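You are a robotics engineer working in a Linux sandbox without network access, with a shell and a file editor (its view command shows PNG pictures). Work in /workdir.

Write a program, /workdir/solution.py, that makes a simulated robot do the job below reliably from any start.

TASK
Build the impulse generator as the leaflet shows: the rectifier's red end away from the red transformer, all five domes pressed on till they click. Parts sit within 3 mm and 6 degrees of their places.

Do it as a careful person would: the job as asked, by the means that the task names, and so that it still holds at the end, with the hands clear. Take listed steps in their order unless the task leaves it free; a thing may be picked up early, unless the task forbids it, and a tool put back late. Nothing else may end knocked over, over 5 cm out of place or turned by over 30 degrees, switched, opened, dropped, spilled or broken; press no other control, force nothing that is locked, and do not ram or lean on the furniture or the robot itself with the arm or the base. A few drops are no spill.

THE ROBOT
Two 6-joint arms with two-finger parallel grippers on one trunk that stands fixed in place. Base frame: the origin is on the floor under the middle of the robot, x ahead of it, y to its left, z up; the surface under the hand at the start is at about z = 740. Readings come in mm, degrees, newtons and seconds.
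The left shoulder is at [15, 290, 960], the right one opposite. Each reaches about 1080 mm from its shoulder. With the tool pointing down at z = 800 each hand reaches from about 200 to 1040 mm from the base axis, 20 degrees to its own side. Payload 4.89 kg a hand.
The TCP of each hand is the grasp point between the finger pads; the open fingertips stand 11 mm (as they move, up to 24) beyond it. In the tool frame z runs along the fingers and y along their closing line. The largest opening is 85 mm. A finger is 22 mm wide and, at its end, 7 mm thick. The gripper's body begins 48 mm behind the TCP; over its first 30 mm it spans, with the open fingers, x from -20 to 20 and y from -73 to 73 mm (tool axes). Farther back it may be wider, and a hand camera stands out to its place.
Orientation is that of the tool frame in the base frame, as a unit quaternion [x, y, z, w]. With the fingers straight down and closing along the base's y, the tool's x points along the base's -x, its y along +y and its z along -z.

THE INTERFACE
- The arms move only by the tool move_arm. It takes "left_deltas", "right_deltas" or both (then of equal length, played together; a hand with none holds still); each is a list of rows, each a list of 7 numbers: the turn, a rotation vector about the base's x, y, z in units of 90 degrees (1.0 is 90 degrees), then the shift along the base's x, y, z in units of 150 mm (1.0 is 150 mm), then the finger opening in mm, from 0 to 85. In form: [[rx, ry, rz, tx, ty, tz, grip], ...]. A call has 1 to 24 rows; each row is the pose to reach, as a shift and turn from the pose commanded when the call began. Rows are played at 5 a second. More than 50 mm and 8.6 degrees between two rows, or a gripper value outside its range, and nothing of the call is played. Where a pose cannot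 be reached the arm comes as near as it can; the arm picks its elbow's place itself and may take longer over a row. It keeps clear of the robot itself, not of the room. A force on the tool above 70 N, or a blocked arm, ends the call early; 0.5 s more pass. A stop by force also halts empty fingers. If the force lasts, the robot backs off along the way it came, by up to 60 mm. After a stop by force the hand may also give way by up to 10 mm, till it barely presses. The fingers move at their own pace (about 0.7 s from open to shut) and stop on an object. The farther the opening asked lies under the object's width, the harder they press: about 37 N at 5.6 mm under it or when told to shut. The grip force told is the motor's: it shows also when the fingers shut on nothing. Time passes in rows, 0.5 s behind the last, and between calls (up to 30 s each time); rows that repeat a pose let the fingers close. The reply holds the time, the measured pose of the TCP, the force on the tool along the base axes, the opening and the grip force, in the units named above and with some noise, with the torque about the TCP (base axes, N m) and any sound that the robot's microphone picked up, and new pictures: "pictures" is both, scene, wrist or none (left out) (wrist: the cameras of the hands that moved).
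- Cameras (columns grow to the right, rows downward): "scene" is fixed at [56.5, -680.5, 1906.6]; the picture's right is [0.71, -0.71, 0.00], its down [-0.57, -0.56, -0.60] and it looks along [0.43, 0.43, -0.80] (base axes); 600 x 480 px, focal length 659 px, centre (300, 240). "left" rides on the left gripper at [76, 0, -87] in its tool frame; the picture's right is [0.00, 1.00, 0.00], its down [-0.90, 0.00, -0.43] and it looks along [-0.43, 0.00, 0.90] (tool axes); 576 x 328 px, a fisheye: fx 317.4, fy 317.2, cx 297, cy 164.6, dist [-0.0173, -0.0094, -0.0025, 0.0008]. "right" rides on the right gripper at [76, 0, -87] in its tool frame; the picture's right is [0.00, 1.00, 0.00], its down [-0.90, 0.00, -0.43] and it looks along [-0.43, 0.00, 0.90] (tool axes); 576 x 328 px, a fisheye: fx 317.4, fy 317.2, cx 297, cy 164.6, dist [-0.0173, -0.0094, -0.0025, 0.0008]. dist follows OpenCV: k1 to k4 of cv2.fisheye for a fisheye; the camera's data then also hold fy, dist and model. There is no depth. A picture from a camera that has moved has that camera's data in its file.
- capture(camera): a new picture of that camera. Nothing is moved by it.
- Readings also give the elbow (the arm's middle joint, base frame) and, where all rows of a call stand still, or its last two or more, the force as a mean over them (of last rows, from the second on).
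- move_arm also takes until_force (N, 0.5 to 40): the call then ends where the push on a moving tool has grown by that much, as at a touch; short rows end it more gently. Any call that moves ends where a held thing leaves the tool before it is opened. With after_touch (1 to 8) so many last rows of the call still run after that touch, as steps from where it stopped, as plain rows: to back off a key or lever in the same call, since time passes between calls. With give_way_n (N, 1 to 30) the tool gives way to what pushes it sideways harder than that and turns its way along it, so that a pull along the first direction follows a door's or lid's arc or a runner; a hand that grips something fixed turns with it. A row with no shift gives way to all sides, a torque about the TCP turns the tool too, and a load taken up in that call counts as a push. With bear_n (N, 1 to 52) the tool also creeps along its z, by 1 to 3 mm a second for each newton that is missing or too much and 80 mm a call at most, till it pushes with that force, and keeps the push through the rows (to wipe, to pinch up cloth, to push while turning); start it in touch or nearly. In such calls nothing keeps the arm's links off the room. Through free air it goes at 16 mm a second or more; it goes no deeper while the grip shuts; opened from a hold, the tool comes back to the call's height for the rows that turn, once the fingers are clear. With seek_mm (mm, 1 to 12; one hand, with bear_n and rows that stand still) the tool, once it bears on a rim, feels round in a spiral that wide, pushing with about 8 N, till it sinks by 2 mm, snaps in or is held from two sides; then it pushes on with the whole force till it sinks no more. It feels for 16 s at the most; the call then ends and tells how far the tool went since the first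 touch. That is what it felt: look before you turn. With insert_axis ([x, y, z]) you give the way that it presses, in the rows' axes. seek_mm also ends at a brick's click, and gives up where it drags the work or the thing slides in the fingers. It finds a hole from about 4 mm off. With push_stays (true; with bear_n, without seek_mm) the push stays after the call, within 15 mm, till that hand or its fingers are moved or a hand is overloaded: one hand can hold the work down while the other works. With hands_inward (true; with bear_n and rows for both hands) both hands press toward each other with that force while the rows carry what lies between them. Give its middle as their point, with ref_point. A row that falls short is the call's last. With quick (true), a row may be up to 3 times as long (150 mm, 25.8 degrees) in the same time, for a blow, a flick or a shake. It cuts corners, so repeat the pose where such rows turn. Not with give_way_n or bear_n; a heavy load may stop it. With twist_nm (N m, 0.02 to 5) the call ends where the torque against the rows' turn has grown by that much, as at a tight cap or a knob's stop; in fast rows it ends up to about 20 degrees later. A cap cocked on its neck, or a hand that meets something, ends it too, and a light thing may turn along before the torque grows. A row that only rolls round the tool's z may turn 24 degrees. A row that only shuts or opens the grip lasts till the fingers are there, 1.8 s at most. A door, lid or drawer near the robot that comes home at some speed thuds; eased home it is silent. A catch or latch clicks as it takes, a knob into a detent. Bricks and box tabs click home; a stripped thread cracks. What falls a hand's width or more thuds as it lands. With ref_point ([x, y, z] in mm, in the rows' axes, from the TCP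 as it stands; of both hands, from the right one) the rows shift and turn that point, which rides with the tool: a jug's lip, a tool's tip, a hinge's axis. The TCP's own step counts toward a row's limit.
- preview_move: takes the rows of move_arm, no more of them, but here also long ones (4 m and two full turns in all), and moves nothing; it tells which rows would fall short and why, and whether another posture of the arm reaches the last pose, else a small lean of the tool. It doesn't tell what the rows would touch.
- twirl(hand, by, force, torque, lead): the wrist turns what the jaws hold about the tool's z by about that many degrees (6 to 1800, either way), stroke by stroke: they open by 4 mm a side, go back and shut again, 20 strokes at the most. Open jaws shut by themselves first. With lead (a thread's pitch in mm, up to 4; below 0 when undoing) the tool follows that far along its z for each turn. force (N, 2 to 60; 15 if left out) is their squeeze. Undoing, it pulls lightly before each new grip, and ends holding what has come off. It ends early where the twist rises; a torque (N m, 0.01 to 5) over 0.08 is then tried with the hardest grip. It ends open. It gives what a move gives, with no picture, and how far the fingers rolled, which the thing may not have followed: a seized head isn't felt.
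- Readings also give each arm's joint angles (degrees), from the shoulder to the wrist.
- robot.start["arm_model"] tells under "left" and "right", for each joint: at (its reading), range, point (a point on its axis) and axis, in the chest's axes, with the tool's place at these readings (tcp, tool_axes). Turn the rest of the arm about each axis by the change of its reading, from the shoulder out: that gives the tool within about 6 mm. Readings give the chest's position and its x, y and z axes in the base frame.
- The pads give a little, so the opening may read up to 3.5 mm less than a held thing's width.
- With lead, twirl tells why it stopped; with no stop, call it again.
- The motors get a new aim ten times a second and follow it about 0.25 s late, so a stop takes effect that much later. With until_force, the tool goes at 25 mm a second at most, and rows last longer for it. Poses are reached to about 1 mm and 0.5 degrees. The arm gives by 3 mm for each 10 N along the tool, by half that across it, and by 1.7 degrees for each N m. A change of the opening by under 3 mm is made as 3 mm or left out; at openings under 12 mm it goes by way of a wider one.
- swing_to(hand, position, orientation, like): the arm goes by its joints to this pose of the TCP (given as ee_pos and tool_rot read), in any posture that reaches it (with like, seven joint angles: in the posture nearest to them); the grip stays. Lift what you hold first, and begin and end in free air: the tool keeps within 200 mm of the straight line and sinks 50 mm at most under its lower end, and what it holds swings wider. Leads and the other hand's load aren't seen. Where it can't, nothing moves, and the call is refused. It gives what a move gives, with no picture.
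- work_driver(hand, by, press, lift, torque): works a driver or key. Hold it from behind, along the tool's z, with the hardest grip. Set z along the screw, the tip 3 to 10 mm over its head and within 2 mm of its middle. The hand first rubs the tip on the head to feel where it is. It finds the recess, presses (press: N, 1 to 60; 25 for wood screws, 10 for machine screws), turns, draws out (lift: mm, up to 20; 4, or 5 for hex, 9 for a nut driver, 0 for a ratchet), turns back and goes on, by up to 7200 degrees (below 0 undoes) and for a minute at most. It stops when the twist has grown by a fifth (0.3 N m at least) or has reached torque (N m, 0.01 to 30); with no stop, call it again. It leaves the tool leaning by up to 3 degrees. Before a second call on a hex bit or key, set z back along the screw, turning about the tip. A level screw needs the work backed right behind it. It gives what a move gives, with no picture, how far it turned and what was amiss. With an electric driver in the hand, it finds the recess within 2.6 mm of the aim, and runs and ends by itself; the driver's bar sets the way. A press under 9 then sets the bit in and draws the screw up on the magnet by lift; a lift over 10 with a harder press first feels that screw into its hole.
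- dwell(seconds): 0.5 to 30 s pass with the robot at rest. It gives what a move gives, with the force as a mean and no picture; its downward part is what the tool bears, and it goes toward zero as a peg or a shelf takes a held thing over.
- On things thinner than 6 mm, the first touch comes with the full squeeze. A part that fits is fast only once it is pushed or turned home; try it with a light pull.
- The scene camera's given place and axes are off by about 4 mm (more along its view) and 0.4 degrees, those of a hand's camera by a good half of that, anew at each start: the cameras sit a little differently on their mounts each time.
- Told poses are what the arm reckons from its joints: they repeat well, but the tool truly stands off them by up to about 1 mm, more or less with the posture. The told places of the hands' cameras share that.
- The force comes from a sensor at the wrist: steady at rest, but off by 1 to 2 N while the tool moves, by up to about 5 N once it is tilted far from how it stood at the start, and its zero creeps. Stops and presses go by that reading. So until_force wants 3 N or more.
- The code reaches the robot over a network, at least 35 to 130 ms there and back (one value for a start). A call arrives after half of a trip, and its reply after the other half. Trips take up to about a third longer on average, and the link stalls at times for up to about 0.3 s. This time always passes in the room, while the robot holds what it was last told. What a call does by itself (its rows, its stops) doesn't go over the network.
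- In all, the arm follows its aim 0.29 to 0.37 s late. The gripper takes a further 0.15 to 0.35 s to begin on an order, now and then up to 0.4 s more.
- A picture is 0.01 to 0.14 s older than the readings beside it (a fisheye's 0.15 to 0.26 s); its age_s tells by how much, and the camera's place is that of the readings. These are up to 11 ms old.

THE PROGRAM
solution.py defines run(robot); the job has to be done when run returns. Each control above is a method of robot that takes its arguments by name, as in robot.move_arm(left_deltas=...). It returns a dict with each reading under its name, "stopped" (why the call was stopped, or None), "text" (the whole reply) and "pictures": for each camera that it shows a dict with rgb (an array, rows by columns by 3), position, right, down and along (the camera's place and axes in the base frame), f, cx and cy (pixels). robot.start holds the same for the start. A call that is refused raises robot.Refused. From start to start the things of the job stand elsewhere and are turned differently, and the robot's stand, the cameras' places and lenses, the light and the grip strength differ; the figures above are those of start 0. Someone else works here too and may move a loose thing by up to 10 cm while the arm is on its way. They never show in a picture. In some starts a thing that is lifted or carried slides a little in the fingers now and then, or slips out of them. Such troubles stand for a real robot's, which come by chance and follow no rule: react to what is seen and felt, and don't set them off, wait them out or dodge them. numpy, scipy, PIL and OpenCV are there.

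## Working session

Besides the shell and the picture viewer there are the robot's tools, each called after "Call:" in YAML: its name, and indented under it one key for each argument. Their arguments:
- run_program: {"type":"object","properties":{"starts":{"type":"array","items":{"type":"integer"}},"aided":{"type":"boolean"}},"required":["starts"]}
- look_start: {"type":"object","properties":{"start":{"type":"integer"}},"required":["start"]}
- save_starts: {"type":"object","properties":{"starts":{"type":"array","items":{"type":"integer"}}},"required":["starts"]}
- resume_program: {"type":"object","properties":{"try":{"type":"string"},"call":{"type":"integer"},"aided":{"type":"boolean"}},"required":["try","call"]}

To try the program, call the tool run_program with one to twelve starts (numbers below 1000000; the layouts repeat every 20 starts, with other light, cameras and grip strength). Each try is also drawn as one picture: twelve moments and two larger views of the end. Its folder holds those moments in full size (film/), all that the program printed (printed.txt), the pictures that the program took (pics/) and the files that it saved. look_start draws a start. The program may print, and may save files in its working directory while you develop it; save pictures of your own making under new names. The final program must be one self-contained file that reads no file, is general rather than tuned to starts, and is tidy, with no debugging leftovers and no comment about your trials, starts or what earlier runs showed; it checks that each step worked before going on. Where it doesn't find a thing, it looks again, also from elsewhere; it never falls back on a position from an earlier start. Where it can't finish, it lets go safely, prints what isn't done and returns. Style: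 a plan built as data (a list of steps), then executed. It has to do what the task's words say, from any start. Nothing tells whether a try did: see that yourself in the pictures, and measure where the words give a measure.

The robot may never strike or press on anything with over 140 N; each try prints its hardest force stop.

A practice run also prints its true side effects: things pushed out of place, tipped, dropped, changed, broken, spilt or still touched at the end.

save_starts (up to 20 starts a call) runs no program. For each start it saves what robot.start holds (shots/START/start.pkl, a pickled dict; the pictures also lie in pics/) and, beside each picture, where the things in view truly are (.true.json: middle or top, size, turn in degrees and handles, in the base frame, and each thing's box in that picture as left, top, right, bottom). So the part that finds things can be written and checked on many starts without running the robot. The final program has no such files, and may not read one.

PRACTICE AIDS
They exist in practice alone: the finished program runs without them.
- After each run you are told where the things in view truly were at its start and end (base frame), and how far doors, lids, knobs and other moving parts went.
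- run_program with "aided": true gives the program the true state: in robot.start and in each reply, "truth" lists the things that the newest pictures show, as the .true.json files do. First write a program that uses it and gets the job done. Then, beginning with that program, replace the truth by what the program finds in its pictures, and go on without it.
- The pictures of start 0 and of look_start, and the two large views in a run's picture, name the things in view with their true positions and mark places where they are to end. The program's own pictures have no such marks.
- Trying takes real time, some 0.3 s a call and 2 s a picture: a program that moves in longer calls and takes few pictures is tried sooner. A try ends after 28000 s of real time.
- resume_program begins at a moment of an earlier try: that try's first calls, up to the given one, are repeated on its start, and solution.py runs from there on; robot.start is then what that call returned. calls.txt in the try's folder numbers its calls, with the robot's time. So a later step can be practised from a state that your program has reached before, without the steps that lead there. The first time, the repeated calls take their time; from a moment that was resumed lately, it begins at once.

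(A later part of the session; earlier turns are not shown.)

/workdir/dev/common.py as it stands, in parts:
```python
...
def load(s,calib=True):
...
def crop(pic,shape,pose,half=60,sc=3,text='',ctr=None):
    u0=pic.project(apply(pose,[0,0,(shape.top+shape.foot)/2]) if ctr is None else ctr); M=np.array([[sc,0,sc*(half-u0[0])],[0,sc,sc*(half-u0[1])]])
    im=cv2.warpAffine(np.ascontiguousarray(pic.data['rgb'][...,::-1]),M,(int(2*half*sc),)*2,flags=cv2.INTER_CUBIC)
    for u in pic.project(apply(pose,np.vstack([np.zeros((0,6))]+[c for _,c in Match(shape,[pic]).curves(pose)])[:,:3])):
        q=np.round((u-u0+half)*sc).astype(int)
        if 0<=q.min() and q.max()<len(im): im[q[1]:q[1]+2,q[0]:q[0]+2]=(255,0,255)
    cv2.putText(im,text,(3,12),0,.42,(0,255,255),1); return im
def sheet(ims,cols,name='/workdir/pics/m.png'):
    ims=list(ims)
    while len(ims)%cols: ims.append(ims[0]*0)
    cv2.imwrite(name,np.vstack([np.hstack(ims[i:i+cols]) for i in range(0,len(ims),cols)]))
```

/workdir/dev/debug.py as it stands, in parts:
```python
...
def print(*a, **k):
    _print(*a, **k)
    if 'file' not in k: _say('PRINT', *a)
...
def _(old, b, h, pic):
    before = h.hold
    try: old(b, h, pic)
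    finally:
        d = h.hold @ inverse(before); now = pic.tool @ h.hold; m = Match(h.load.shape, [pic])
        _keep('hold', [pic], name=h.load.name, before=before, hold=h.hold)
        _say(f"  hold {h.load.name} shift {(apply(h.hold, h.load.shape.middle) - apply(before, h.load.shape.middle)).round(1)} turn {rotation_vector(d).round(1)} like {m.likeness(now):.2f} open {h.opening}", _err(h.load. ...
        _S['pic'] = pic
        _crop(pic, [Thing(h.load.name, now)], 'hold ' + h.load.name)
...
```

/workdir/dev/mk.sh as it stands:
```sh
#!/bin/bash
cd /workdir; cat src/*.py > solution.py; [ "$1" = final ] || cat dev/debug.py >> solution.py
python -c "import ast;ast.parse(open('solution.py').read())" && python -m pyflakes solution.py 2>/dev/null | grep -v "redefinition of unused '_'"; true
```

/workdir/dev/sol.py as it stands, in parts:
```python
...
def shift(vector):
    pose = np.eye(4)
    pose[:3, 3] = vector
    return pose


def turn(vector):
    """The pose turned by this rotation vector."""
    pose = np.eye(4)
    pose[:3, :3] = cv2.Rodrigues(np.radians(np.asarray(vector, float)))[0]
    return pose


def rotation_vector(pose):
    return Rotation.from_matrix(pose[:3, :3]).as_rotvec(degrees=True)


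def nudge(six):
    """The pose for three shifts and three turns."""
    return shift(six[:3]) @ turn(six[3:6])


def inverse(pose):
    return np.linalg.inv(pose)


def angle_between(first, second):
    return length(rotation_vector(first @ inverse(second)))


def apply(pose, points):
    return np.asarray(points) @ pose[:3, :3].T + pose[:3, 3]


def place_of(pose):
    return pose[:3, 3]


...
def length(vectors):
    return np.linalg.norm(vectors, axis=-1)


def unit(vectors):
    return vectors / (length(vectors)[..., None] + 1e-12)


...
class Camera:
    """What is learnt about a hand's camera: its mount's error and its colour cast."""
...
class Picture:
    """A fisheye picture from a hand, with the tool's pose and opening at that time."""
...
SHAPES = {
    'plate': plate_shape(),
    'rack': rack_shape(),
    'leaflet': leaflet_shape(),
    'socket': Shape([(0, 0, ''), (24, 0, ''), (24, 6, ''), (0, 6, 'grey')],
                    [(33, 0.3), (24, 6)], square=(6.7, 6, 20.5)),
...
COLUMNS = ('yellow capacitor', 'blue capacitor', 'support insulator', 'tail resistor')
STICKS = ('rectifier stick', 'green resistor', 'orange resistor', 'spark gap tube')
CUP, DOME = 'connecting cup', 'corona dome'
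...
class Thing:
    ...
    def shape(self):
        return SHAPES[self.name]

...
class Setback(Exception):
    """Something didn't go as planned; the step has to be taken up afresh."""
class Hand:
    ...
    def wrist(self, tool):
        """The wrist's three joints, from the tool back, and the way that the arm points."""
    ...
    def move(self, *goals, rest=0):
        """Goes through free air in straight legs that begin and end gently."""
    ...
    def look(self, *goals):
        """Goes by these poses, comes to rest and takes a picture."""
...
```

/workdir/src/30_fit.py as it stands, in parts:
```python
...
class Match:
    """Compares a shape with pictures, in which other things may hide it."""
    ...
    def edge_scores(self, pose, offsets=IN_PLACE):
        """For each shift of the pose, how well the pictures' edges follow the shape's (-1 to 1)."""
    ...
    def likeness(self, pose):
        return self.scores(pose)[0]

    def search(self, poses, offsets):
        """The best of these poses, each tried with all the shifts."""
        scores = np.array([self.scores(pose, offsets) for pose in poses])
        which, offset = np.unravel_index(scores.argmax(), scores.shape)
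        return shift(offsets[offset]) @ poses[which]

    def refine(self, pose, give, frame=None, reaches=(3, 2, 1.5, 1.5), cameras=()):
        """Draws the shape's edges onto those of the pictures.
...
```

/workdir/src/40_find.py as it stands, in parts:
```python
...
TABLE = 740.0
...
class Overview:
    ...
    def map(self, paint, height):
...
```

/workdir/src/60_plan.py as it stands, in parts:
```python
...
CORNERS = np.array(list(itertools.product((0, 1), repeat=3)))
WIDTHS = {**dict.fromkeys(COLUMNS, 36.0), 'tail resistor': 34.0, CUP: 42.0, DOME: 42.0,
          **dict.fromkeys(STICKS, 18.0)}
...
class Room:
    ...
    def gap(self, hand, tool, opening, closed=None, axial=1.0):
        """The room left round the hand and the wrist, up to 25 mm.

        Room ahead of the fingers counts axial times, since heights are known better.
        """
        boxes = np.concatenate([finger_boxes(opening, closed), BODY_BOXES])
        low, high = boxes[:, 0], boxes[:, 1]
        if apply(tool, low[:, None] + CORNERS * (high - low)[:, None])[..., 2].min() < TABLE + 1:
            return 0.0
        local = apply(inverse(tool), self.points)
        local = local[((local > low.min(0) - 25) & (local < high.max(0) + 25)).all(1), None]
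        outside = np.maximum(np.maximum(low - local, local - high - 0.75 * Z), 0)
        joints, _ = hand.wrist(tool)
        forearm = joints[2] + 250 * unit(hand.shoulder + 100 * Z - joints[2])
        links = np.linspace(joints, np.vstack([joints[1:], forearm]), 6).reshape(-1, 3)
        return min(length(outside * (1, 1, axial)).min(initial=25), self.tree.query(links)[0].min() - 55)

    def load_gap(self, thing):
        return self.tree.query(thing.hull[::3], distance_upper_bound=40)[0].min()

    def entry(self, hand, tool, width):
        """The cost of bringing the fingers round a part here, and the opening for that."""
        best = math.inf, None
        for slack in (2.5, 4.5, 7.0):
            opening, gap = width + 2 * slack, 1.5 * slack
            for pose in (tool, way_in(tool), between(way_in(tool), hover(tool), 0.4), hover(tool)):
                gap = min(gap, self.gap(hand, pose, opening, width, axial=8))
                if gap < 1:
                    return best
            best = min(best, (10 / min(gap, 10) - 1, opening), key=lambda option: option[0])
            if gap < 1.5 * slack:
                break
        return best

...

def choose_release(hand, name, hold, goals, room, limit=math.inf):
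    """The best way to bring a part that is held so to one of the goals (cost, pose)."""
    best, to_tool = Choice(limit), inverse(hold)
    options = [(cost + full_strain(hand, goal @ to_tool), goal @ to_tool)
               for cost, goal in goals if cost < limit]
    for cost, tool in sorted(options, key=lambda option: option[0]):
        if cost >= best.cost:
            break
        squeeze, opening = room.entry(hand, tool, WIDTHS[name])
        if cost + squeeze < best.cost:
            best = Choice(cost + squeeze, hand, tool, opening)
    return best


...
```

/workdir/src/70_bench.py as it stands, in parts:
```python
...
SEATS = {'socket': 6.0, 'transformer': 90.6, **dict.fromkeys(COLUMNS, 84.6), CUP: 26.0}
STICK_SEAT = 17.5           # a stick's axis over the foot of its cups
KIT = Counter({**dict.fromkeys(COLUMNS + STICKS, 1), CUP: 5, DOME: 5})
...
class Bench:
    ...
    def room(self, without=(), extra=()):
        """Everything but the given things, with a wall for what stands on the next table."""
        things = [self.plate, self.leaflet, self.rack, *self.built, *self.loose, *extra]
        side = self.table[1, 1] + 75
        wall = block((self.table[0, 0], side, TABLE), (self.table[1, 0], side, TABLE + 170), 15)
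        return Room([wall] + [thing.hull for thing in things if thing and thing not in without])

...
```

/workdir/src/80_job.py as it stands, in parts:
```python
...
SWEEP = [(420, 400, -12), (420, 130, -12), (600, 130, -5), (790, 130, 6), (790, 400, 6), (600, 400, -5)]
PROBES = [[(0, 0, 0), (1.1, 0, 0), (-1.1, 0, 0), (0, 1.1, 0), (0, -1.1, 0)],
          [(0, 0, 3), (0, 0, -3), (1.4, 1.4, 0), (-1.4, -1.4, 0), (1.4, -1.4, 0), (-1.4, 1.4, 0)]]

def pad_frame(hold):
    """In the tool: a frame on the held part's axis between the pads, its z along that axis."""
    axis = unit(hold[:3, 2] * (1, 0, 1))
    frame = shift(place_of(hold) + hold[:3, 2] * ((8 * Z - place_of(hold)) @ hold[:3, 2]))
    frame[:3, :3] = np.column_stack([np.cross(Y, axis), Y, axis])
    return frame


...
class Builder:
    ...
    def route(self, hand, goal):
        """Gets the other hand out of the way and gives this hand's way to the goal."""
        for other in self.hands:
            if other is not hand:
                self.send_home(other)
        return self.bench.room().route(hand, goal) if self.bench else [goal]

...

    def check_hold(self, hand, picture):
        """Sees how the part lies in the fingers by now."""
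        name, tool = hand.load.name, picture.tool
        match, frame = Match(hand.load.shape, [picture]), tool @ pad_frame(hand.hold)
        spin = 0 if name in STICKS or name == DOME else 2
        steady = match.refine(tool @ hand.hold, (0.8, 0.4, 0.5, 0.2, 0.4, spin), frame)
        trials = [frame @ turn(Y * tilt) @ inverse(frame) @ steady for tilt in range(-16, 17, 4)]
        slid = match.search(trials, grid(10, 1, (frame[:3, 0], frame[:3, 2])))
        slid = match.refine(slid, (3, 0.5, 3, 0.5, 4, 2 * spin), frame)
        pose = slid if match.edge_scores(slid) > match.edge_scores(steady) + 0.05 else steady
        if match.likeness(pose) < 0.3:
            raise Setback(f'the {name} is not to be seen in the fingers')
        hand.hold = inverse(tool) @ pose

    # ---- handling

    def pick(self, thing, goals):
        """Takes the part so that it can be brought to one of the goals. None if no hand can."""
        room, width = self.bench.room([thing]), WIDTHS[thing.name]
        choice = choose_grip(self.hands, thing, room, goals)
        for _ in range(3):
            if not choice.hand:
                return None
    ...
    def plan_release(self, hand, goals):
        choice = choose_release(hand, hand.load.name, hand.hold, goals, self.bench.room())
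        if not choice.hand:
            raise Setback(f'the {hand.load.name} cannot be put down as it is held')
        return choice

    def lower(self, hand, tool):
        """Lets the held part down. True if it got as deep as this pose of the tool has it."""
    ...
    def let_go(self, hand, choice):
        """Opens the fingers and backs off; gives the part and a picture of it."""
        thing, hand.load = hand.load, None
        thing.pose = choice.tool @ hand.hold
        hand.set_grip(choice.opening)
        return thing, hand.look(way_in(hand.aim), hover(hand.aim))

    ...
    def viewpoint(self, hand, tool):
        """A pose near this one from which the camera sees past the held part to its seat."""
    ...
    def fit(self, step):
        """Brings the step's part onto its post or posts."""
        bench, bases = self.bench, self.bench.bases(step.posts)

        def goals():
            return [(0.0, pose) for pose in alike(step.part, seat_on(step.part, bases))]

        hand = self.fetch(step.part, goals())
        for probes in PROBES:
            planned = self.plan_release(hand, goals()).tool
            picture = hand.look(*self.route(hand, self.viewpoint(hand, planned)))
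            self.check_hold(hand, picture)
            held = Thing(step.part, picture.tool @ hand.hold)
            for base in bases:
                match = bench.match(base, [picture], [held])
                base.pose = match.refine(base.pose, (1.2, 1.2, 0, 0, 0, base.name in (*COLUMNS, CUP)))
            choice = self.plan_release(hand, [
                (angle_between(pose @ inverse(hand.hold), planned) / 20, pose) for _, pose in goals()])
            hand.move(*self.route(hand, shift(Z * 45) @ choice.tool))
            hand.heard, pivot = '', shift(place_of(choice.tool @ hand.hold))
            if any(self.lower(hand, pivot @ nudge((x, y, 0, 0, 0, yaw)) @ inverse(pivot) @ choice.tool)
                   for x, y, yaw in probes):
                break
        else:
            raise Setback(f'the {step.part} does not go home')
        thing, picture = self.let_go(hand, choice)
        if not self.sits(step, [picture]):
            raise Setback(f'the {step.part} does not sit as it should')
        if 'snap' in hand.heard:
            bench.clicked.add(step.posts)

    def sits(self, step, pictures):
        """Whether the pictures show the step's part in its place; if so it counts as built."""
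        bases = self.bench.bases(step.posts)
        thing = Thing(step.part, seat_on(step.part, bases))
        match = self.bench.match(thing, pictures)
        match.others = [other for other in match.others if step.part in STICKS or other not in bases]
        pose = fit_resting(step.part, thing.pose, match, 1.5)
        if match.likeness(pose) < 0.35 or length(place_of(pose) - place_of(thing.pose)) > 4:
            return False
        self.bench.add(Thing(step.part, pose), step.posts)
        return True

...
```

View /workdir/pics/m.png

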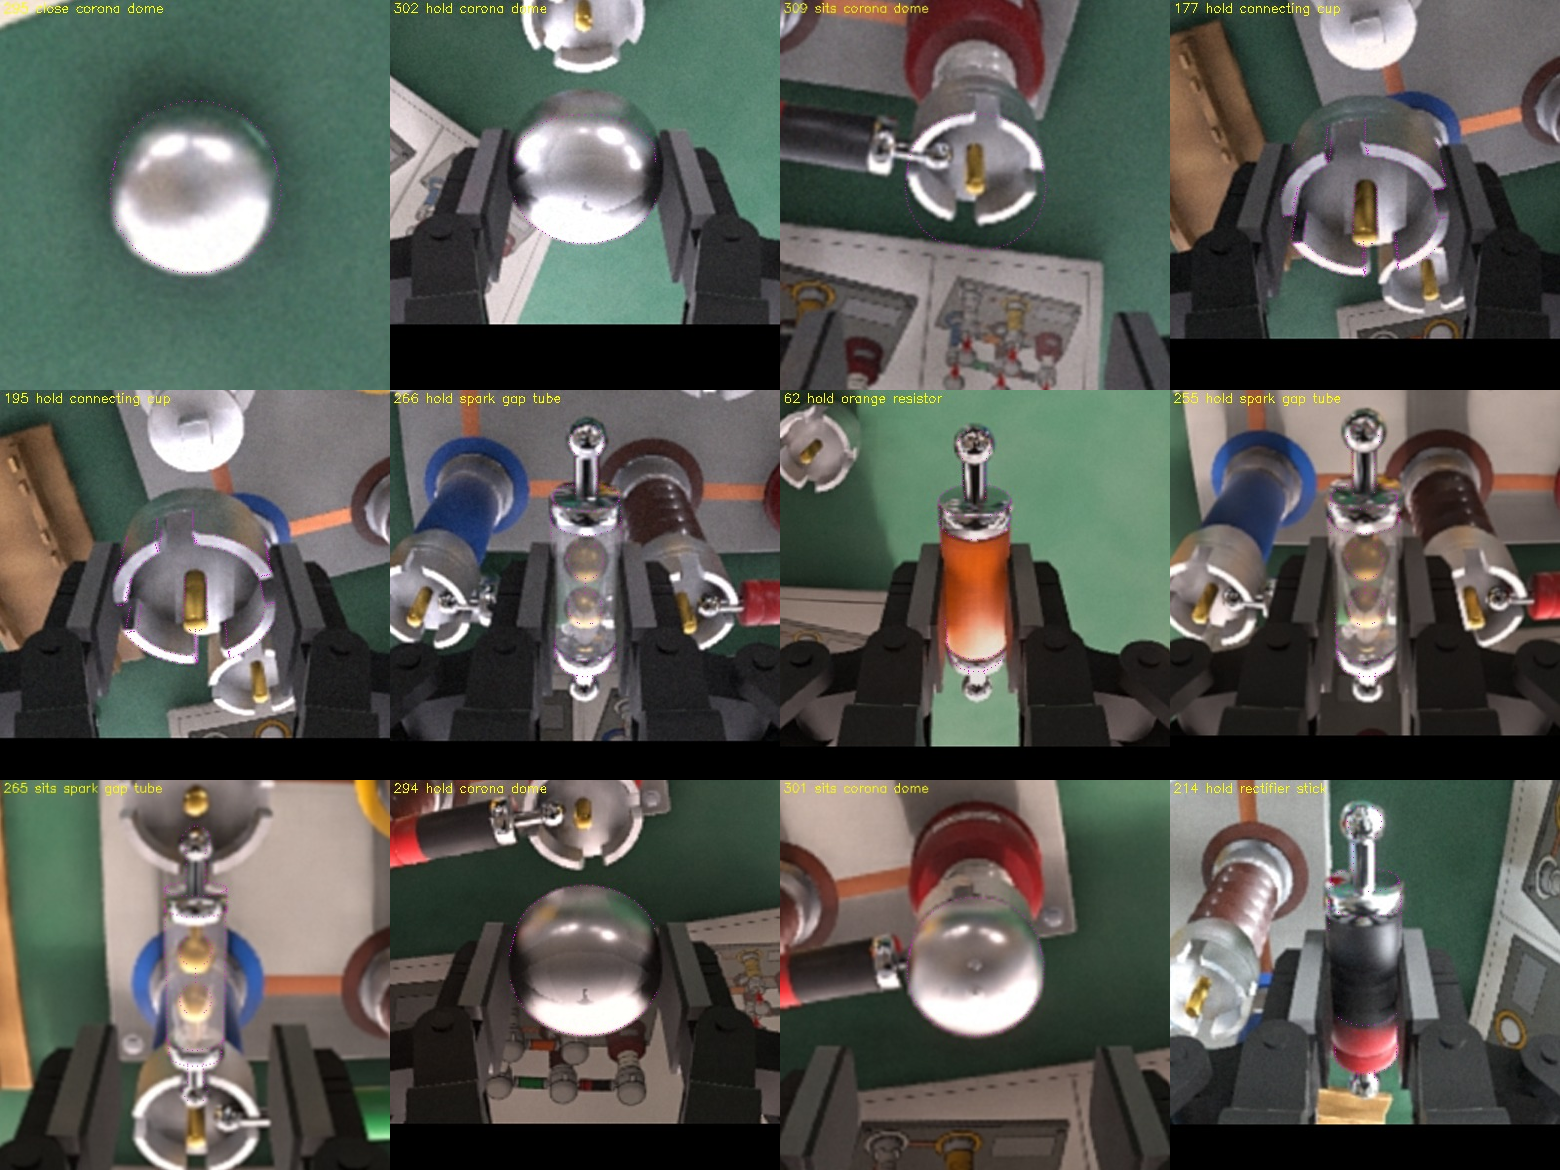

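```bash
cd /workdir && ls runs/009_start1/pics | grep png | tr '\n' ' '; tail -3 runs/009_start1/calls.txt; python - <<'E'
import pickle
L=pickle.load(open('runs/009_start1/log.pkl','rb')); print([(e['tag'],[(p['n'],p['side'][0]) for p in e['pics']]) for e in L][:6], len(L))
E
```

```text
000_left.png 000_right.png 000_scene.png 005_left.png 008_left.png 010_left.png 013_left.png 015_left.png 018_left.png 021_right.png 024_right.png 026_right.png 029_right.png 031_right.png 034_right.png 038_left.png 040_left.png 043_left.png 047_right.png 049_right.png 052_right.png 055_right.png 057_right.png 067_right.png 075_right.png 078_right.png 085_right.png 093_right.png 097_left.png 106_left.png 114_left.png 118_right.png 125_right.png 132_right.png 136_left.png 143_left.png 150_left.png 153_left.png 160_left.png 167_left.png 171_right.png 178_right.png 185_right.png 188_right.png 194_right.png 202_right.png 204_right.png 211_right.png 230_right.png 238_right.png 241_left.png 248_left.png 255_left.png 258_right.png 261_right.png 268_right.png 276_right.png 278_right.png 280_right.png 288_right.png 295_right.png 298_right.png 300_right.png 307_right.png 314_right.png 316_right.png 318_right.png 325_right.png 332_right.png 336_right.png 338_right.png 345_right.png 353_right.png 361_left.png 363_left.png 365_left.png 367_left.png 369_left.png 371_left.png 374_right.png 377_right.png 379_right.png 381_right.png 383_right.png 385_right.png 394_left.png 396_left.png 399_left.png 401_left.png 403_left.png 405_left.png 408_right.png 410_right.png 412_right.png 414_right.png 416_right.png 418_right.png 428_left.png 430_left.png 432_left.png 434_left.png 436_left.png 438_left.png 441_right.png 443_right.png 445_right.png 447_right.png 449_right.png 451_right.png 461_left.png 463_left.png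 465_left.png 467_left.png 469_left.png 471_left.png 474_right.png 476_right.png 478_right.png 480_right.png 482_right.png 485_right.png 494_left.png 496_left.png 498_left.png 500_left.png 502_left.png 504_left.png 507_right.png 509_right.png 511_right.png 514_right.png 516_right.png 518_right.png 473 969.0 s move_arm
474 970.9 s move_arm
475 974.6 s move_arm
[('stock', [(4, 'l'), (6, 'l'), (8, 'l'), (10, 'l'), (12, 'l'), (14, 'l'), (17, 'r'), (19, 'r'), (21, 'r'), (23, 'r'), (25, 'r'), (27, 'r'), (30, 'l'), (32, 'l'), (34, 'l'), (37, 'r'), (39, 'r'), (41, 'r')]), ('close', [(43, 'r'), (45, 'r')]), ('hold', [(52, 'r')]), ('close', [(61, 'r')]), ('hold', [(67, 'r')]), ('sits', [(74, 'r')])] 51
```

```bash
cd /workdir && cat > dev/rl.py <<'E'
from common import *
def files(run):
    caps=[int(l.split()[0]) for l in open(f'/workdir/runs/{run}/calls.txt') if l.split()[-1]=='capture']
    fs=sorted((f for f in glob.glob(f'/workdir/runs/{run}/pics/*.png') if '/000_' not in f),key=lambda f:int(os.path.basename(f).split('_')[0]))
    return dict(zip(caps,fs))
def entries(run,*tags):
    F=files(run)
    for e in pickle.load(open(f'/workdir/runs/{run}/log.pkl','rb')):
        if tags and e['tag'] not in tags: continue
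        ps=[]
        for p in e['pics']:
            c=Camera(); c.mount=p['mount']; c.gains=p['gains']
            ps.append(Picture(dict(p['data'],rgb=np.ascontiguousarray(cv2.imread(F[p['n']])[...,::-1])),c,p['tool'],p['opening']))
        e['pics']=ps; e['run']=run; yield e
def runs(*pats): return [os.path.basename(os.path.dirname(f)) for p in pats for f in sorted(glob.glob(f'/workdir/runs/{p}*/log.pkl'))]
def truth_of(e,name,pose,tol=15):
    c=[t for t in e['truth'] if t['name']==name]; m=apply(pose,SHAPES[name].middle)
    t=min(c,key=lambda t:length(m-t['centre'])) if c else None
    return t if t and length(m-t['centre'])<tol else None
E
cat > dev/pv.py <<'E'
from rl import *
F=files(sys.argv[1]); a,b=map(int,sys.argv[2].split('-'))
ims=[]
for n,f in F.items():
    if a<=n<=b: im=cv2.imread(f); cv2.putText(im,str(n),(3,14),0,.5,(0,255,255),1); ims.append(im)
sheet(ims[:12],3)
E
python dev/pv.py 009_start1 309-341
```

```text
(no output)
```

View /workdir/pics/m.png

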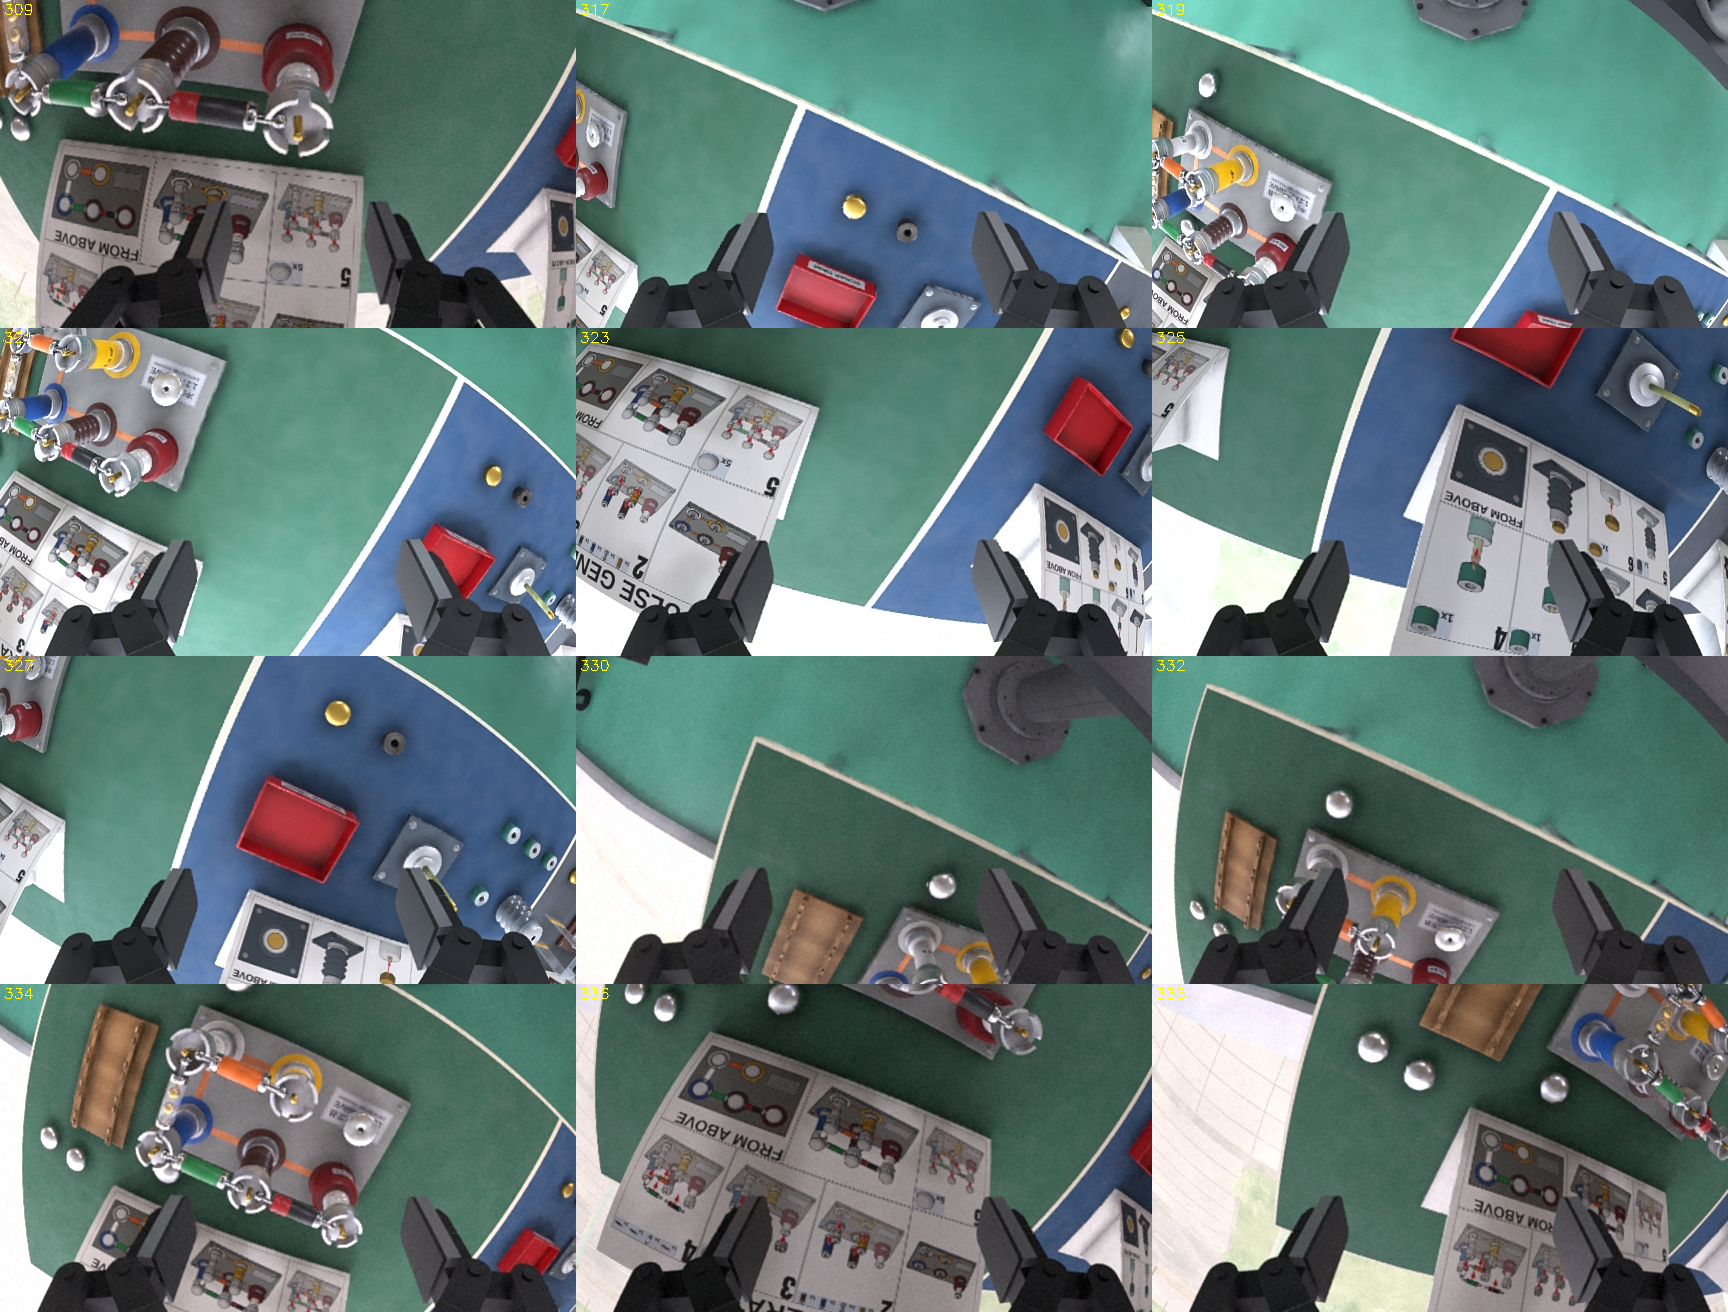

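```bash
cd /workdir && python - <<'E'
p='src/80_job.py'; s=open(p).read()
old=s[s.index("    def check_hold"):s.index("    # ---- handling")]
new='''    def check_hold(self, hand, picture):
        """Sees how the part lies in the fingers by now. True if it has slid."""
        name, tool = hand.load.name, picture.tool
        match, frame = Match(hand.load.shape, [picture]), tool @ pad_frame(hand.hold)
        spin, tilt = 2 * (name in (*COLUMNS, CUP)), 4 * (name != DOME)
        steady = match.refine(tool @ hand.hold, (0.15, 0.3, 0.1, 0, 0, spin), frame)
        trials = [frame @ turn(Y * tilt * k) @ inverse(frame) @ steady for k in range(-3, 4) if tilt or not k]
        slid = match.search(trials, np.arange(-6, 14, 0.7)[:, None] * -Z)
        slid = match.refine(slid, (0.15, 0.15, 0.5, 0, tilt / 8, spin), frame)
        has_slid = match.edge_scores(slid)[0] > match.edge_scores(steady)[0] + 0.08
        pose = slid if has_slid else steady
        if match.likeness(pose) < 0.3:
            raise Setback(f'the {name} is not to be seen in the fingers')
        hand.hold = inverse(tool) @ pose
        return has_slid

'''
s=s.replace(old,new)
old=s[s.index("        for probes in PROBES:"):s.index("        thing, picture = self.let_go(hand, choice)\n        if not self.sits")]
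new='''        probes = iter(PROBES)
        for _ in PROBES:
            planned = self.plan_release(hand, goals()).tool
            picture = hand.look(*self.route(hand, self.viewpoint(hand, planned)))
            if self.check_hold(hand, picture):
                probes = iter(PROBES)
            held = Thing(step.part, picture.tool @ hand.hold)
            for base in bases:
                match = bench.match(base, [picture], [held])
                base.pose = match.refine(base.pose, (1.2, 1.2, 0, 0, 0, base.name in (*COLUMNS, CUP)))
            choice = self.plan_release(hand, [
                (angle_between(pose @ inverse(hand.hold), planned) / 20, pose) for _, pose in goals()])
            hand.move(*self.route(hand, shift(Z * 45) @ choice.tool))
            hand.heard, pivot = '', shift(place_of(choice.tool @ hand.hold))
            x, y, yaw = next(probes)
            if self.lower(hand, pivot @ nudge((x, y, 0, 0, 0, yaw)) @ inverse(pivot) @ choice.tool):
                break
        else:
            raise Setback(f'the {step.part} does not go home')
'''
s=s.replace(old,new)
old=s[s.index("PROBES = "):s.index("def pad_frame")]
new='''PROBES = [(0, 0, 0), (1.1, 0, 0), (-1.1, 0, 0), (0, 1.1, 0), (0, -1.1, 0), (0, 0, 3), (0, 0, -3),
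          (1.4, 1.4, 0), (-1.4, -1.4, 0), (1.4, -1.4, 0), (-1.4, 1.4, 0)]


'''
s=s.replace(old,new)
s=s.replace("choose_release(hand, hand.load.name, hand.hold, goals, self.bench.room())","choose_release(hand, hand.load.name, hand.hold, goals, self.bench.room(), leeway=1.5)")
s=s.replace("if match.likeness(pose) < 0.35 or length","if match.likeness(pose) < (0.65 if step.part == DOME else 0.35) or length")
open(p,'w').write(s)
p='src/70_bench.py'; s=open(p).read()
s=s.replace("STICK_SEAT = 17.5 ","STICK_SEAT = 19.0 "); open(p,'w').write(s)
p='src/60_plan.py'; s=open(p).read()
old=s[s.index("        if apply(tool, low[:, None]"):s.index("    def load_gap")]
new='''        lowest = apply(tool, low[:, None] + CORNERS * (high - low)[:, None])[..., 2].min()
        if lowest < TABLE + 1:
            return lowest - TABLE - 1
        local = apply(inverse(tool), self.points)
        local = local[((local > low.min(0) - 25) & (local < high.max(0) + 25)).all(1), None]
        beyond = np.maximum(low - local, local - high - 0.75 * Z)
        gaps = length(np.maximum(beyond, 0) * (1, 1, axial)) + np.minimum(beyond.max(-1), 0)
        joints, _ = hand.wrist(tool)
        forearm = joints[2] + 250 * unit(hand.shoulder + 100 * Z - joints[2])
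        links = np.linspace(joints, np.vstack([joints[1:], forearm]), 6).reshape(-1, 3)
        return min(gaps.min(initial=25), self.tree.query(links)[0].min() - 55)

'''
s=s.replace(old,new)
s=s.replace("def entry(self, hand, tool, width):","def entry(self, hand, tool, width, leeway=0.0):")
s=s.replace("""        best = math.inf, None
        for slack""","""        best, tool = (math.inf, None), shift(Z * leeway) @ tool
        for slack""")
s=s.replace("gap = min(gap, self.gap(hand, pose, opening, width, axial=8))","gap = min(gap, self.gap(hand, pose, opening, width, axial=8) + leeway)")
s=s.replace("def choose_release(hand, name, hold, goals, room, limit=math.inf):","def choose_release(hand, name, hold, goals, room, limit=math.inf, leeway=0.0):")
s=s.replace("squeeze, opening = room.entry(hand, tool, WIDTHS[name])","squeeze, opening = room.entry(hand, tool, WIDTHS[name], leeway)")
open(p,'w').write(s)
p='dev/debug.py'; s=open(p).read()
s=s.replace("    try: old(b, h, pic)\n","    try: return old(b, h, pic)\n"); open(p,'w').write(s)
E
cat > dev/t_hold.py <<'E'
from rl import *
class H: pass
b=Builder.__new__(Builder)
for r in runs(*sys.argv[1].split(',')):
    for e in entries(r,'hold'):
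        h=H(); h.load=Thing(e['name'],np.eye(4)); h.hold=e['before']; pic=e['pics'][0]
        try: sl=b.check_hold(h,pic)
        except Setback as x: print(r,e['call'],x); continue
        mid=h.load.shape.middle; t=truth_of(e,e['name'],pic.tool@h.hold); m=Match(h.load.shape,[pic])
        er=lambda hold: (pic.tool[:3,:3].T@(apply(pic.tool@hold,mid)-t['centre'])).round(1) if t else None
        if sl or len(sys.argv)>2 or (t and length(er(h.hold))>1.8): print(r,e['call'],e['name'][:8],sl,'shift',(apply(h.hold,mid)-apply(e['before'],mid)).round(1),'turn',rotation_vector(h.hold@inverse(e['before'])).round(1),'err',er(h.hold),'before',er(e['before']),m.edge_scores(pic.tool@h.hold).round(2),m.edge_scores(pic.tool@e['before']).round(2))
E
python dev/t_hold.py 009 all | cut -c4-; bash dev/mk.sh
```

```text
_start1 52 orange r False shift [-0.  -0.3 -0. ] turn [-0. -0.  0.] err [-0.7  0.6  0.2] before [-0.7  0.9  0.2] [0.52] [0.48]
_start1 67 support  False shift [-0.  -0.1 -0. ] turn [ 0.  -0.  -2.1] err [0.2 0.6 0.3] before [0.2 0.8 0.3] [0.58] [0.57]
_start1 84 blue cap False shift [ 0.1 -0.  -0. ] turn [-0.3  0.  -0.8] err [-0.3  0.1  0.4] before [-0.4  0.1  0.4] [0.6] [0.62]
_start1 100 tail res True shift [0.2 0.2 3.5] turn [-0.  -0.3 -1.6] err [-0.1  0.7 -1.2] before [-0.3  0.5 -4.7] [0.58] [0.41]
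_start1 116 yellow c False shift [-0.2  0.5 -0.1] turn [-0. -0. -0.] err [-0.5  0.3 -0.6] before [-0.3 -0.2 -0.5] [0.67] [0.57]
_start1 131 connecti False shift [-0.2  0.4 -0.1] turn [-0.  -0.   0.6] err [ 0.3  0.3 -0.2] before [ 0.5 -0.2 -0.1] [0.57] [0.53]
_start1 147 connecti False shift [-0.2  0.  -0.1] turn [-0.  -0.  -0.6] err [-0.4  0.7 -0.2] before [-0.2  0.7 -0.1] [0.63] [0.62]
_start1 162 connecti False shift [-0.3  0.1 -0.1] turn [ 0.  -0.   1.6] err [0.1 0.6 0.3] before [0.4 0.6 0.4] [0.61] [0.54]
_start1 177 connecti False shift [0.1 0.1 0. ] turn [ 0.  -0.   0.5] err [ 0.5  0.2 -0.1] before [ 0.4  0.1 -0.1] [0.54] [0.53]
_start1 195 connecti True shift [-0.1 -0.2  4.1] turn [-0.   0.2 -1.3] err [ 0.2  0.5 -0.7] before [ 0.3  0.7 -4.7] [0.54] [0.17]
_start1 211 connecti False shift [ 0.   0.3 -0. ] turn [-0.  -0.  -0.6] err [-0.   0.3 -0.1] before [-0.   0.  -0.1] [0.51] [0.53]
_start1 230 rectifie False shift [-0.1 -0.2 -0.2] turn [ 0. -0.  0.] err [-1.   0.8 -0.3] before [-0.9  1.  -0.1] [0.46] [0.43]
_start1 248 green re False shift [ 0.  -0.3  0.1] turn [ 0.  0. -0.] err [-1.2  0.4  0.3] before [-1.3  0.7  0.3] [0.52] [0.46]
_start1 266 spark ga False shift [ 0. -0.  0.] turn [ 0. -0. -0.] err [1.2 0.9 0.9] before [1.2 1.  0.9] [0.28] [0.28]
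_start1 283 orange r False shift [-0. -0. -0.] turn [-0. -0.  0.] err [-0.8 -0.2  0.4] before [-0.8 -0.2  0.4] [0.45] [0.44]
_start1 302 corona d True shift [-0.1 -0.2 -1.9] turn [-0.  0. -0.] err None before None [0.62] [0.16]
_start13 51 spark ga False shift [-0.1  0.2 -0.1] turn [-0.  0.  0.] err [1.1 0.8 1.2] before [1.1 0.6 1.3] [0.34] [0.32]
_start13 67 support  True shift [ 0.2 -0.7 -1.1] turn [-0.   0.4  0.7] err [-0.4 -0.1 -0.5] before [-0.6  0.6  0.6] [0.62] [0.4]
_start13 84 blue cap False shift [-0.  0. -0.] turn [-0.   0.  -1.7] err [ 0.1  0.6 -0.2] before [ 0.2  0.6 -0.2] [0.64] [0.63]
_start13 101 tail res False shift [ 0.  -0.6 -0. ] turn [ 0.   0.  -0.7] err [0.4 0.8 0.3] before [0.4 1.4 0.3] [0.57] [0.47]
_start13 117 yellow c False shift [-0.1  0.1 -0. ] turn [-0.   0.  -1.8] err [ 0.2  0.9 -0. ] before [ 0.3  0.7 -0. ] [0.62] [0.59]
_start13 132 connecti False shift [-0.   0.2 -0.1] turn [-0.  -0.  -0.1] err [ 0.2  0.4 -0.5] before [ 0.2  0.2 -0.4] [0.49] [0.47]
_start13 149 connecti False shift [-0.4 -0.8 -0.2] turn [ 0.  -0.  -0.9] err [ 0.2  0.6 -0.3] before [ 0.7  1.4 -0.1] [0.49] [0.19]
_start13 165 connecti False shift [-0.3  0.2 -0.1] turn [-0.  -0.  -1.4] err [-0.2  0.6  0.3] before [0.1 0.4 0.4] [0.6] [0.61]
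_start13 180 connecti False shift [-0.1  0.4 -0. ] turn [-0.   0.  -1.3] err [0.3 0.3 0.4] before [ 0.4 -0.   0.5] [0.55] [0.53]
_start13 196 connecti False shift [-0.4 -0.6 -0.1] turn [ 0.   0.  -3.1] err [-0.1  0.5  0.1] before [0.3 1.  0.2] [0.52] [0.42]
_start13 214 rectifie False shift [ 0.  -0.2  0. ] turn [-0.  0.  0.] err [0.7 0.7 2. ] before [0.7 0.9 2. ] [0.36] [0.32]
_start13 232 green re False shift [-0.   0.3 -0. ] turn [ 0.  0. -0.] err [-0.9  1.  -0.4] before [-0.9  0.7 -0.4] [0.54] [0.49]
_start13 249 spark ga False shift [-0.   0.2 -0. ] turn [-0. -0.  0.] err [ 1.   0.4 -1.8] before [ 1.   0.2 -1.8] [0.38] [0.38]
_start13 304 orange r False shift [-0.  -0.1 -0. ] turn [-0. -0.  0.] err [ 0.2  0.3 -0.1] before [ 0.3  0.3 -0.1] [0.36] [0.37]
_start13 321 corona d True shift [-0.1  0.3 -2.2] turn [-0.  0. -0.] err [ 1.1  0.4 -1.9] before [1.3 0.1 0.3] [0.6] [0.14]
_start13 346 corona d False shift [-0.4  0.2 -0.1] turn [-0. -0.  0.] err None before None [0.71] [0.5]
_start4 62 orange r True shift [-0.1  0.5 -0.3] turn [-0.   3.7 -0. ] err [-0.1  0.3 -0.6] before [ 0.  -0.2 -0.3] [0.5] [0.32]
_start4 77 support  False shift [-0.4  0.5 -0.1] turn [0. 0. 3.] err [-0.9 -0.1 -0.2] before [-0.5 -0.5 -0.1] [0.59] [0.43]
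_start4 92 blue cap False shift [-0.   0.6 -0.1] turn [ 0.   0.  -1.7] err [-1.   0.1  0.3] before [-1.  -0.5  0.4] [0.64] [0.5]
_start4 107 tail res False shift [-0.1  0.5 -0.1] turn [ 0.  -0.  -2.3] err [-0.8  0.  -0.1] before [-0.7 -0.5 -0. ] [0.63] [0.53]
_start4 122 yellow c False shift [-0.2  0.4 -0.1] turn [ 0.  -0.   0.2] err [-0.5 -0.2  0. ] before [-0.3 -0.6  0.1] [0.6] [0.51]
_start4 137 connecti False shift [-0.1  0.5 -0.1] turn [ 0.  -0.   1.7] err [-1.4 -0.1 -0.4] before [-1.3 -0.5 -0.3] [0.66] [0.57]
_start4 153 connecti False shift [-0.1  1.  -0.1] turn [-0.   0.  -0.9] err [-0.4  0.8  0.1] before [-0.3 -0.2  0.2] [0.59] [0.33]
_start4 168 connecti False shift [ 0.2  1.1 -0. ] turn [0.  0.  1.1] err [-0.2  0.7  0.3] before [-0.4 -0.4  0.3] [0.66] [0.33]
_start4 184 connecti False shift [-0.2  0.3 -0.1] turn [-0.  -0.   0.9] err [-0.6  0.6  0.1] before [-0.5  0.3  0.2] [0.54] [0.52]
_start4 199 connecti False shift [-0.3  0.4 -0.1] turn [0.  0.  0.2] err [-0.6  0.1  0.5] before [-0.3 -0.3  0.6] [0.61] [0.55]
_start4 218 rectifie False shift [0.  0.9 0. ] turn [ 0.  0. -0.] err [ 0.5  1.6 -0.1] before [ 0.5  0.7 -0.1] [0.52] [0.34]
_start4 237 green re False shift [0.  0.8 0.1] turn [-0.  0.  0.] err [-1.1  0.5 -0.2] before [-1.2 -0.3 -0.3] [0.49] [0.33]
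_start4 255 spark ga False shift [0.  0.4 0. ] turn [ 0.  0. -0.] err [-0.8  0.4  2. ] before [-0.8 -0.   2. ] [0.27] [0.24]
_start4 277 orange r False shift [0.  0.5 0.1] turn [0. 0. 0.] err [-1.1  0.3 -0.5] before [-1.1 -0.2 -0.5] [0.46] [0.43]
_start4 294 corona d True shift [-0.1 -0.  -2.5] turn [0. 0. 0.] err [ 0.7 -0.1 -2. ] before [ 0.8 -0.1  0.5] [0.71] [0.17]
_start4 322 corona d True shift [-0.3  0.8 -1.3] turn [-0. -0.  0.] err None before None [0.71] [0.29]
_start4 348 corona d True shift [-0.4  0.8 -1.3] turn [-0. -0. -0.] err [-0.2  1.7 -0.6] before [0.2 0.9 0.7] [0.79] [0.32]
_start4 375 corona d False shift [-0.3  0.9 -0.1] turn [ 0.  0. -0.] err [ 0.3  0.8 -0.2] before [ 0.6 -0.1 -0.1] [0.72] [0.37]
_start4 402 corona d False shift [-0.4  0.6 -0.1] turn [-0. -0. -0.] err None before None [0.79] [0.49]
```

```bash
cd /workdir && cat > dev/v11.py <<'E'
from rl import *
ims=[]
for r in runs('009'):
    for e in entries(r,'hold'):
        if e['name']!=DOME: continue
        pic=e['pics'][0]; ims.append(crop(pic,SHAPES[DOME],pic.tool@e['before'],65,3,f"{r} {e['call']}"))
sheet(ims,4)
E
python dev/v11.py
```

```text
(no output)
```

View /workdir/pics/m.png

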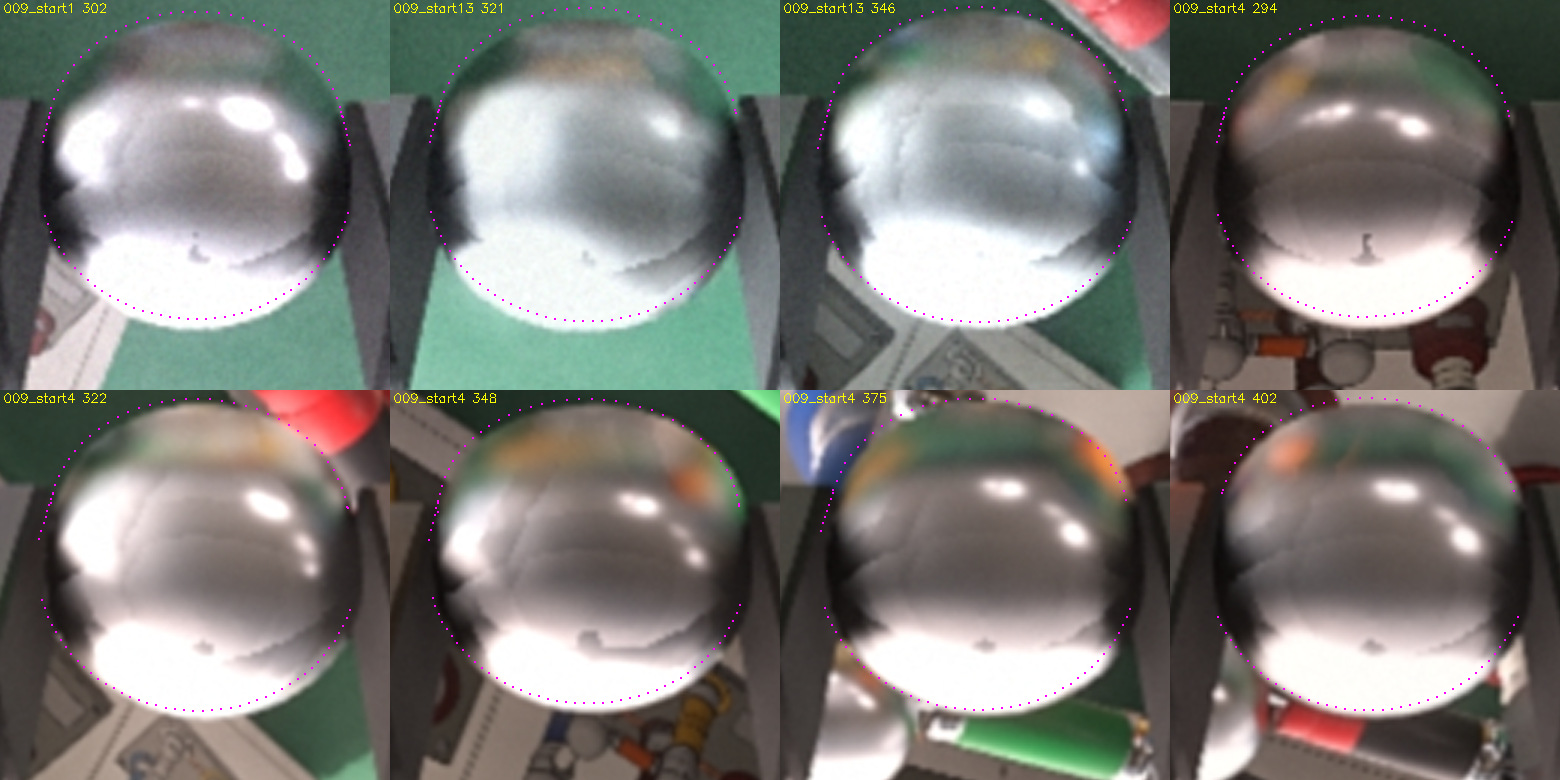

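```bash
cd /workdir && python - <<'E'
p='src/80_job.py'; s=open(p).read()
s=s.replace("""        steady = match.refine(tool @ hand.hold, (0.15, 0.3, 0.1, 0, 0, spin), frame)
""","""        give = (0.15, 0.3, 0.1) if name in STICKS else (0.7, 0.4, 0.25)
        steady = match.refine(tool @ hand.hold, (*give, 0, 0, spin), frame, (4, 3, 2, 1.5))
""")
s=s.replace("""        has_slid = match.edge_scores(slid)[0] > match.edge_scores(steady)[0] + 0.08
""","""        has_slid = (match.edge_scores(slid)[0] > match.edge_scores(steady)[0] + 0.03
                    and np.abs(slid - tool @ hand.hold)[:3, 3].max() + angle_between(slid, steady) / 2 > 2.6)
""")
open(p,'w').write(s)
E
python dev/t_hold.py 009 | cut -c4-; bash dev/mk.sh
```

```text
_start1 100 tail res True shift [0.8 0.2 2.2] turn [-0.  -0.6 -2.3] err [ 0.5  0.7 -2.5] before [-0.3  0.5 -4.7] [0.57] [0.41]
_start1 195 connecti True shift [-0.5 -0.2  4.4] turn [-0.   0.  -1.2] err [-0.2  0.6 -0.3] before [ 0.3  0.7 -4.7] [0.55] [0.17]
_start1 230 rectifie True shift [-0.2 -0.2  3. ] turn [-0.  11.8 -0. ] err [-1.1  0.7  2.9] before [-0.9  1.  -0.1] [0.54] [0.43]
_start1 266 spark ga False shift [ 0. -0.  0.] turn [ 0. -0. -0.] err [1.2 1.  0.9] before [1.2 1.  0.9] [0.28] [0.28]
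_start13 51 spark ga True shift [-0.2  0.3 -1.8] turn [0.  3.7 0. ] err [ 0.9  0.9 -0.5] before [1.1 0.6 1.3] [0.41] [0.32]
_start13 214 rectifie False shift [ 0.  -0.3  0. ] turn [-0.  0.  0.] err [0.7 0.6 2. ] before [0.7 0.9 2. ] [0.36] [0.32]
_start13 249 spark ga False shift [-0.   0.2 -0. ] turn [-0. -0.  0.] err [ 1.   0.4 -1.8] before [ 1.   0.2 -1.8] [0.38] [0.38]
_start13 304 orange r True shift [-0.2 -0.1  1. ] turn [-0.   3.3  0. ] err [0.  0.2 0.9] before [ 0.3  0.3 -0.1] [0.4] [0.37]
_start4 237 green re True shift [-0.   0.8  1.8] turn [0.  3.3 0. ] err [-1.2  0.5  1.5] before [-1.2 -0.3 -0.3] [0.53] [0.33]
_start4 255 spark ga True shift [-0.2  0.7  3.1] turn [ 0.   7.4 -0. ] err [-1.   0.7  5.1] before [-0.8 -0.   2. ] [0.37] [0.24]
_start4 348 corona d False shift [-0.9  0.8 -0.4] turn [ 0. -0. -0.] err [-0.7  1.7  0.3] before [0.2 0.9 0.7] [0.78] [0.32]
```

```bash
cd /workdir && cat > dev/v11.py <<'E'
from rl import *
ims=[]
for r,c in (('009_start1',230),('009_start4',237),('009_start4',255),('009_start4',62),('009_start1',100)):
    for e in entries(r,'hold'):
        if e['call']!=c: continue
        pic=e['pics'][0]; sh=SHAPES[e['name']]; p=pic.tool@e['before']
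        if c==100: p=shift(-4.7*Z)@p
        im=crop(pic,sh,p,115,3.4,f"{r} {e['call']}",ctr=apply(p,sh.middle)+(pic.tool[:3,0]*10 if c!=100 else Z*22)); ims.append(im[:,200:-200])
sheet(ims,5)
E
python dev/v11.py
```

```text
(no output)
```

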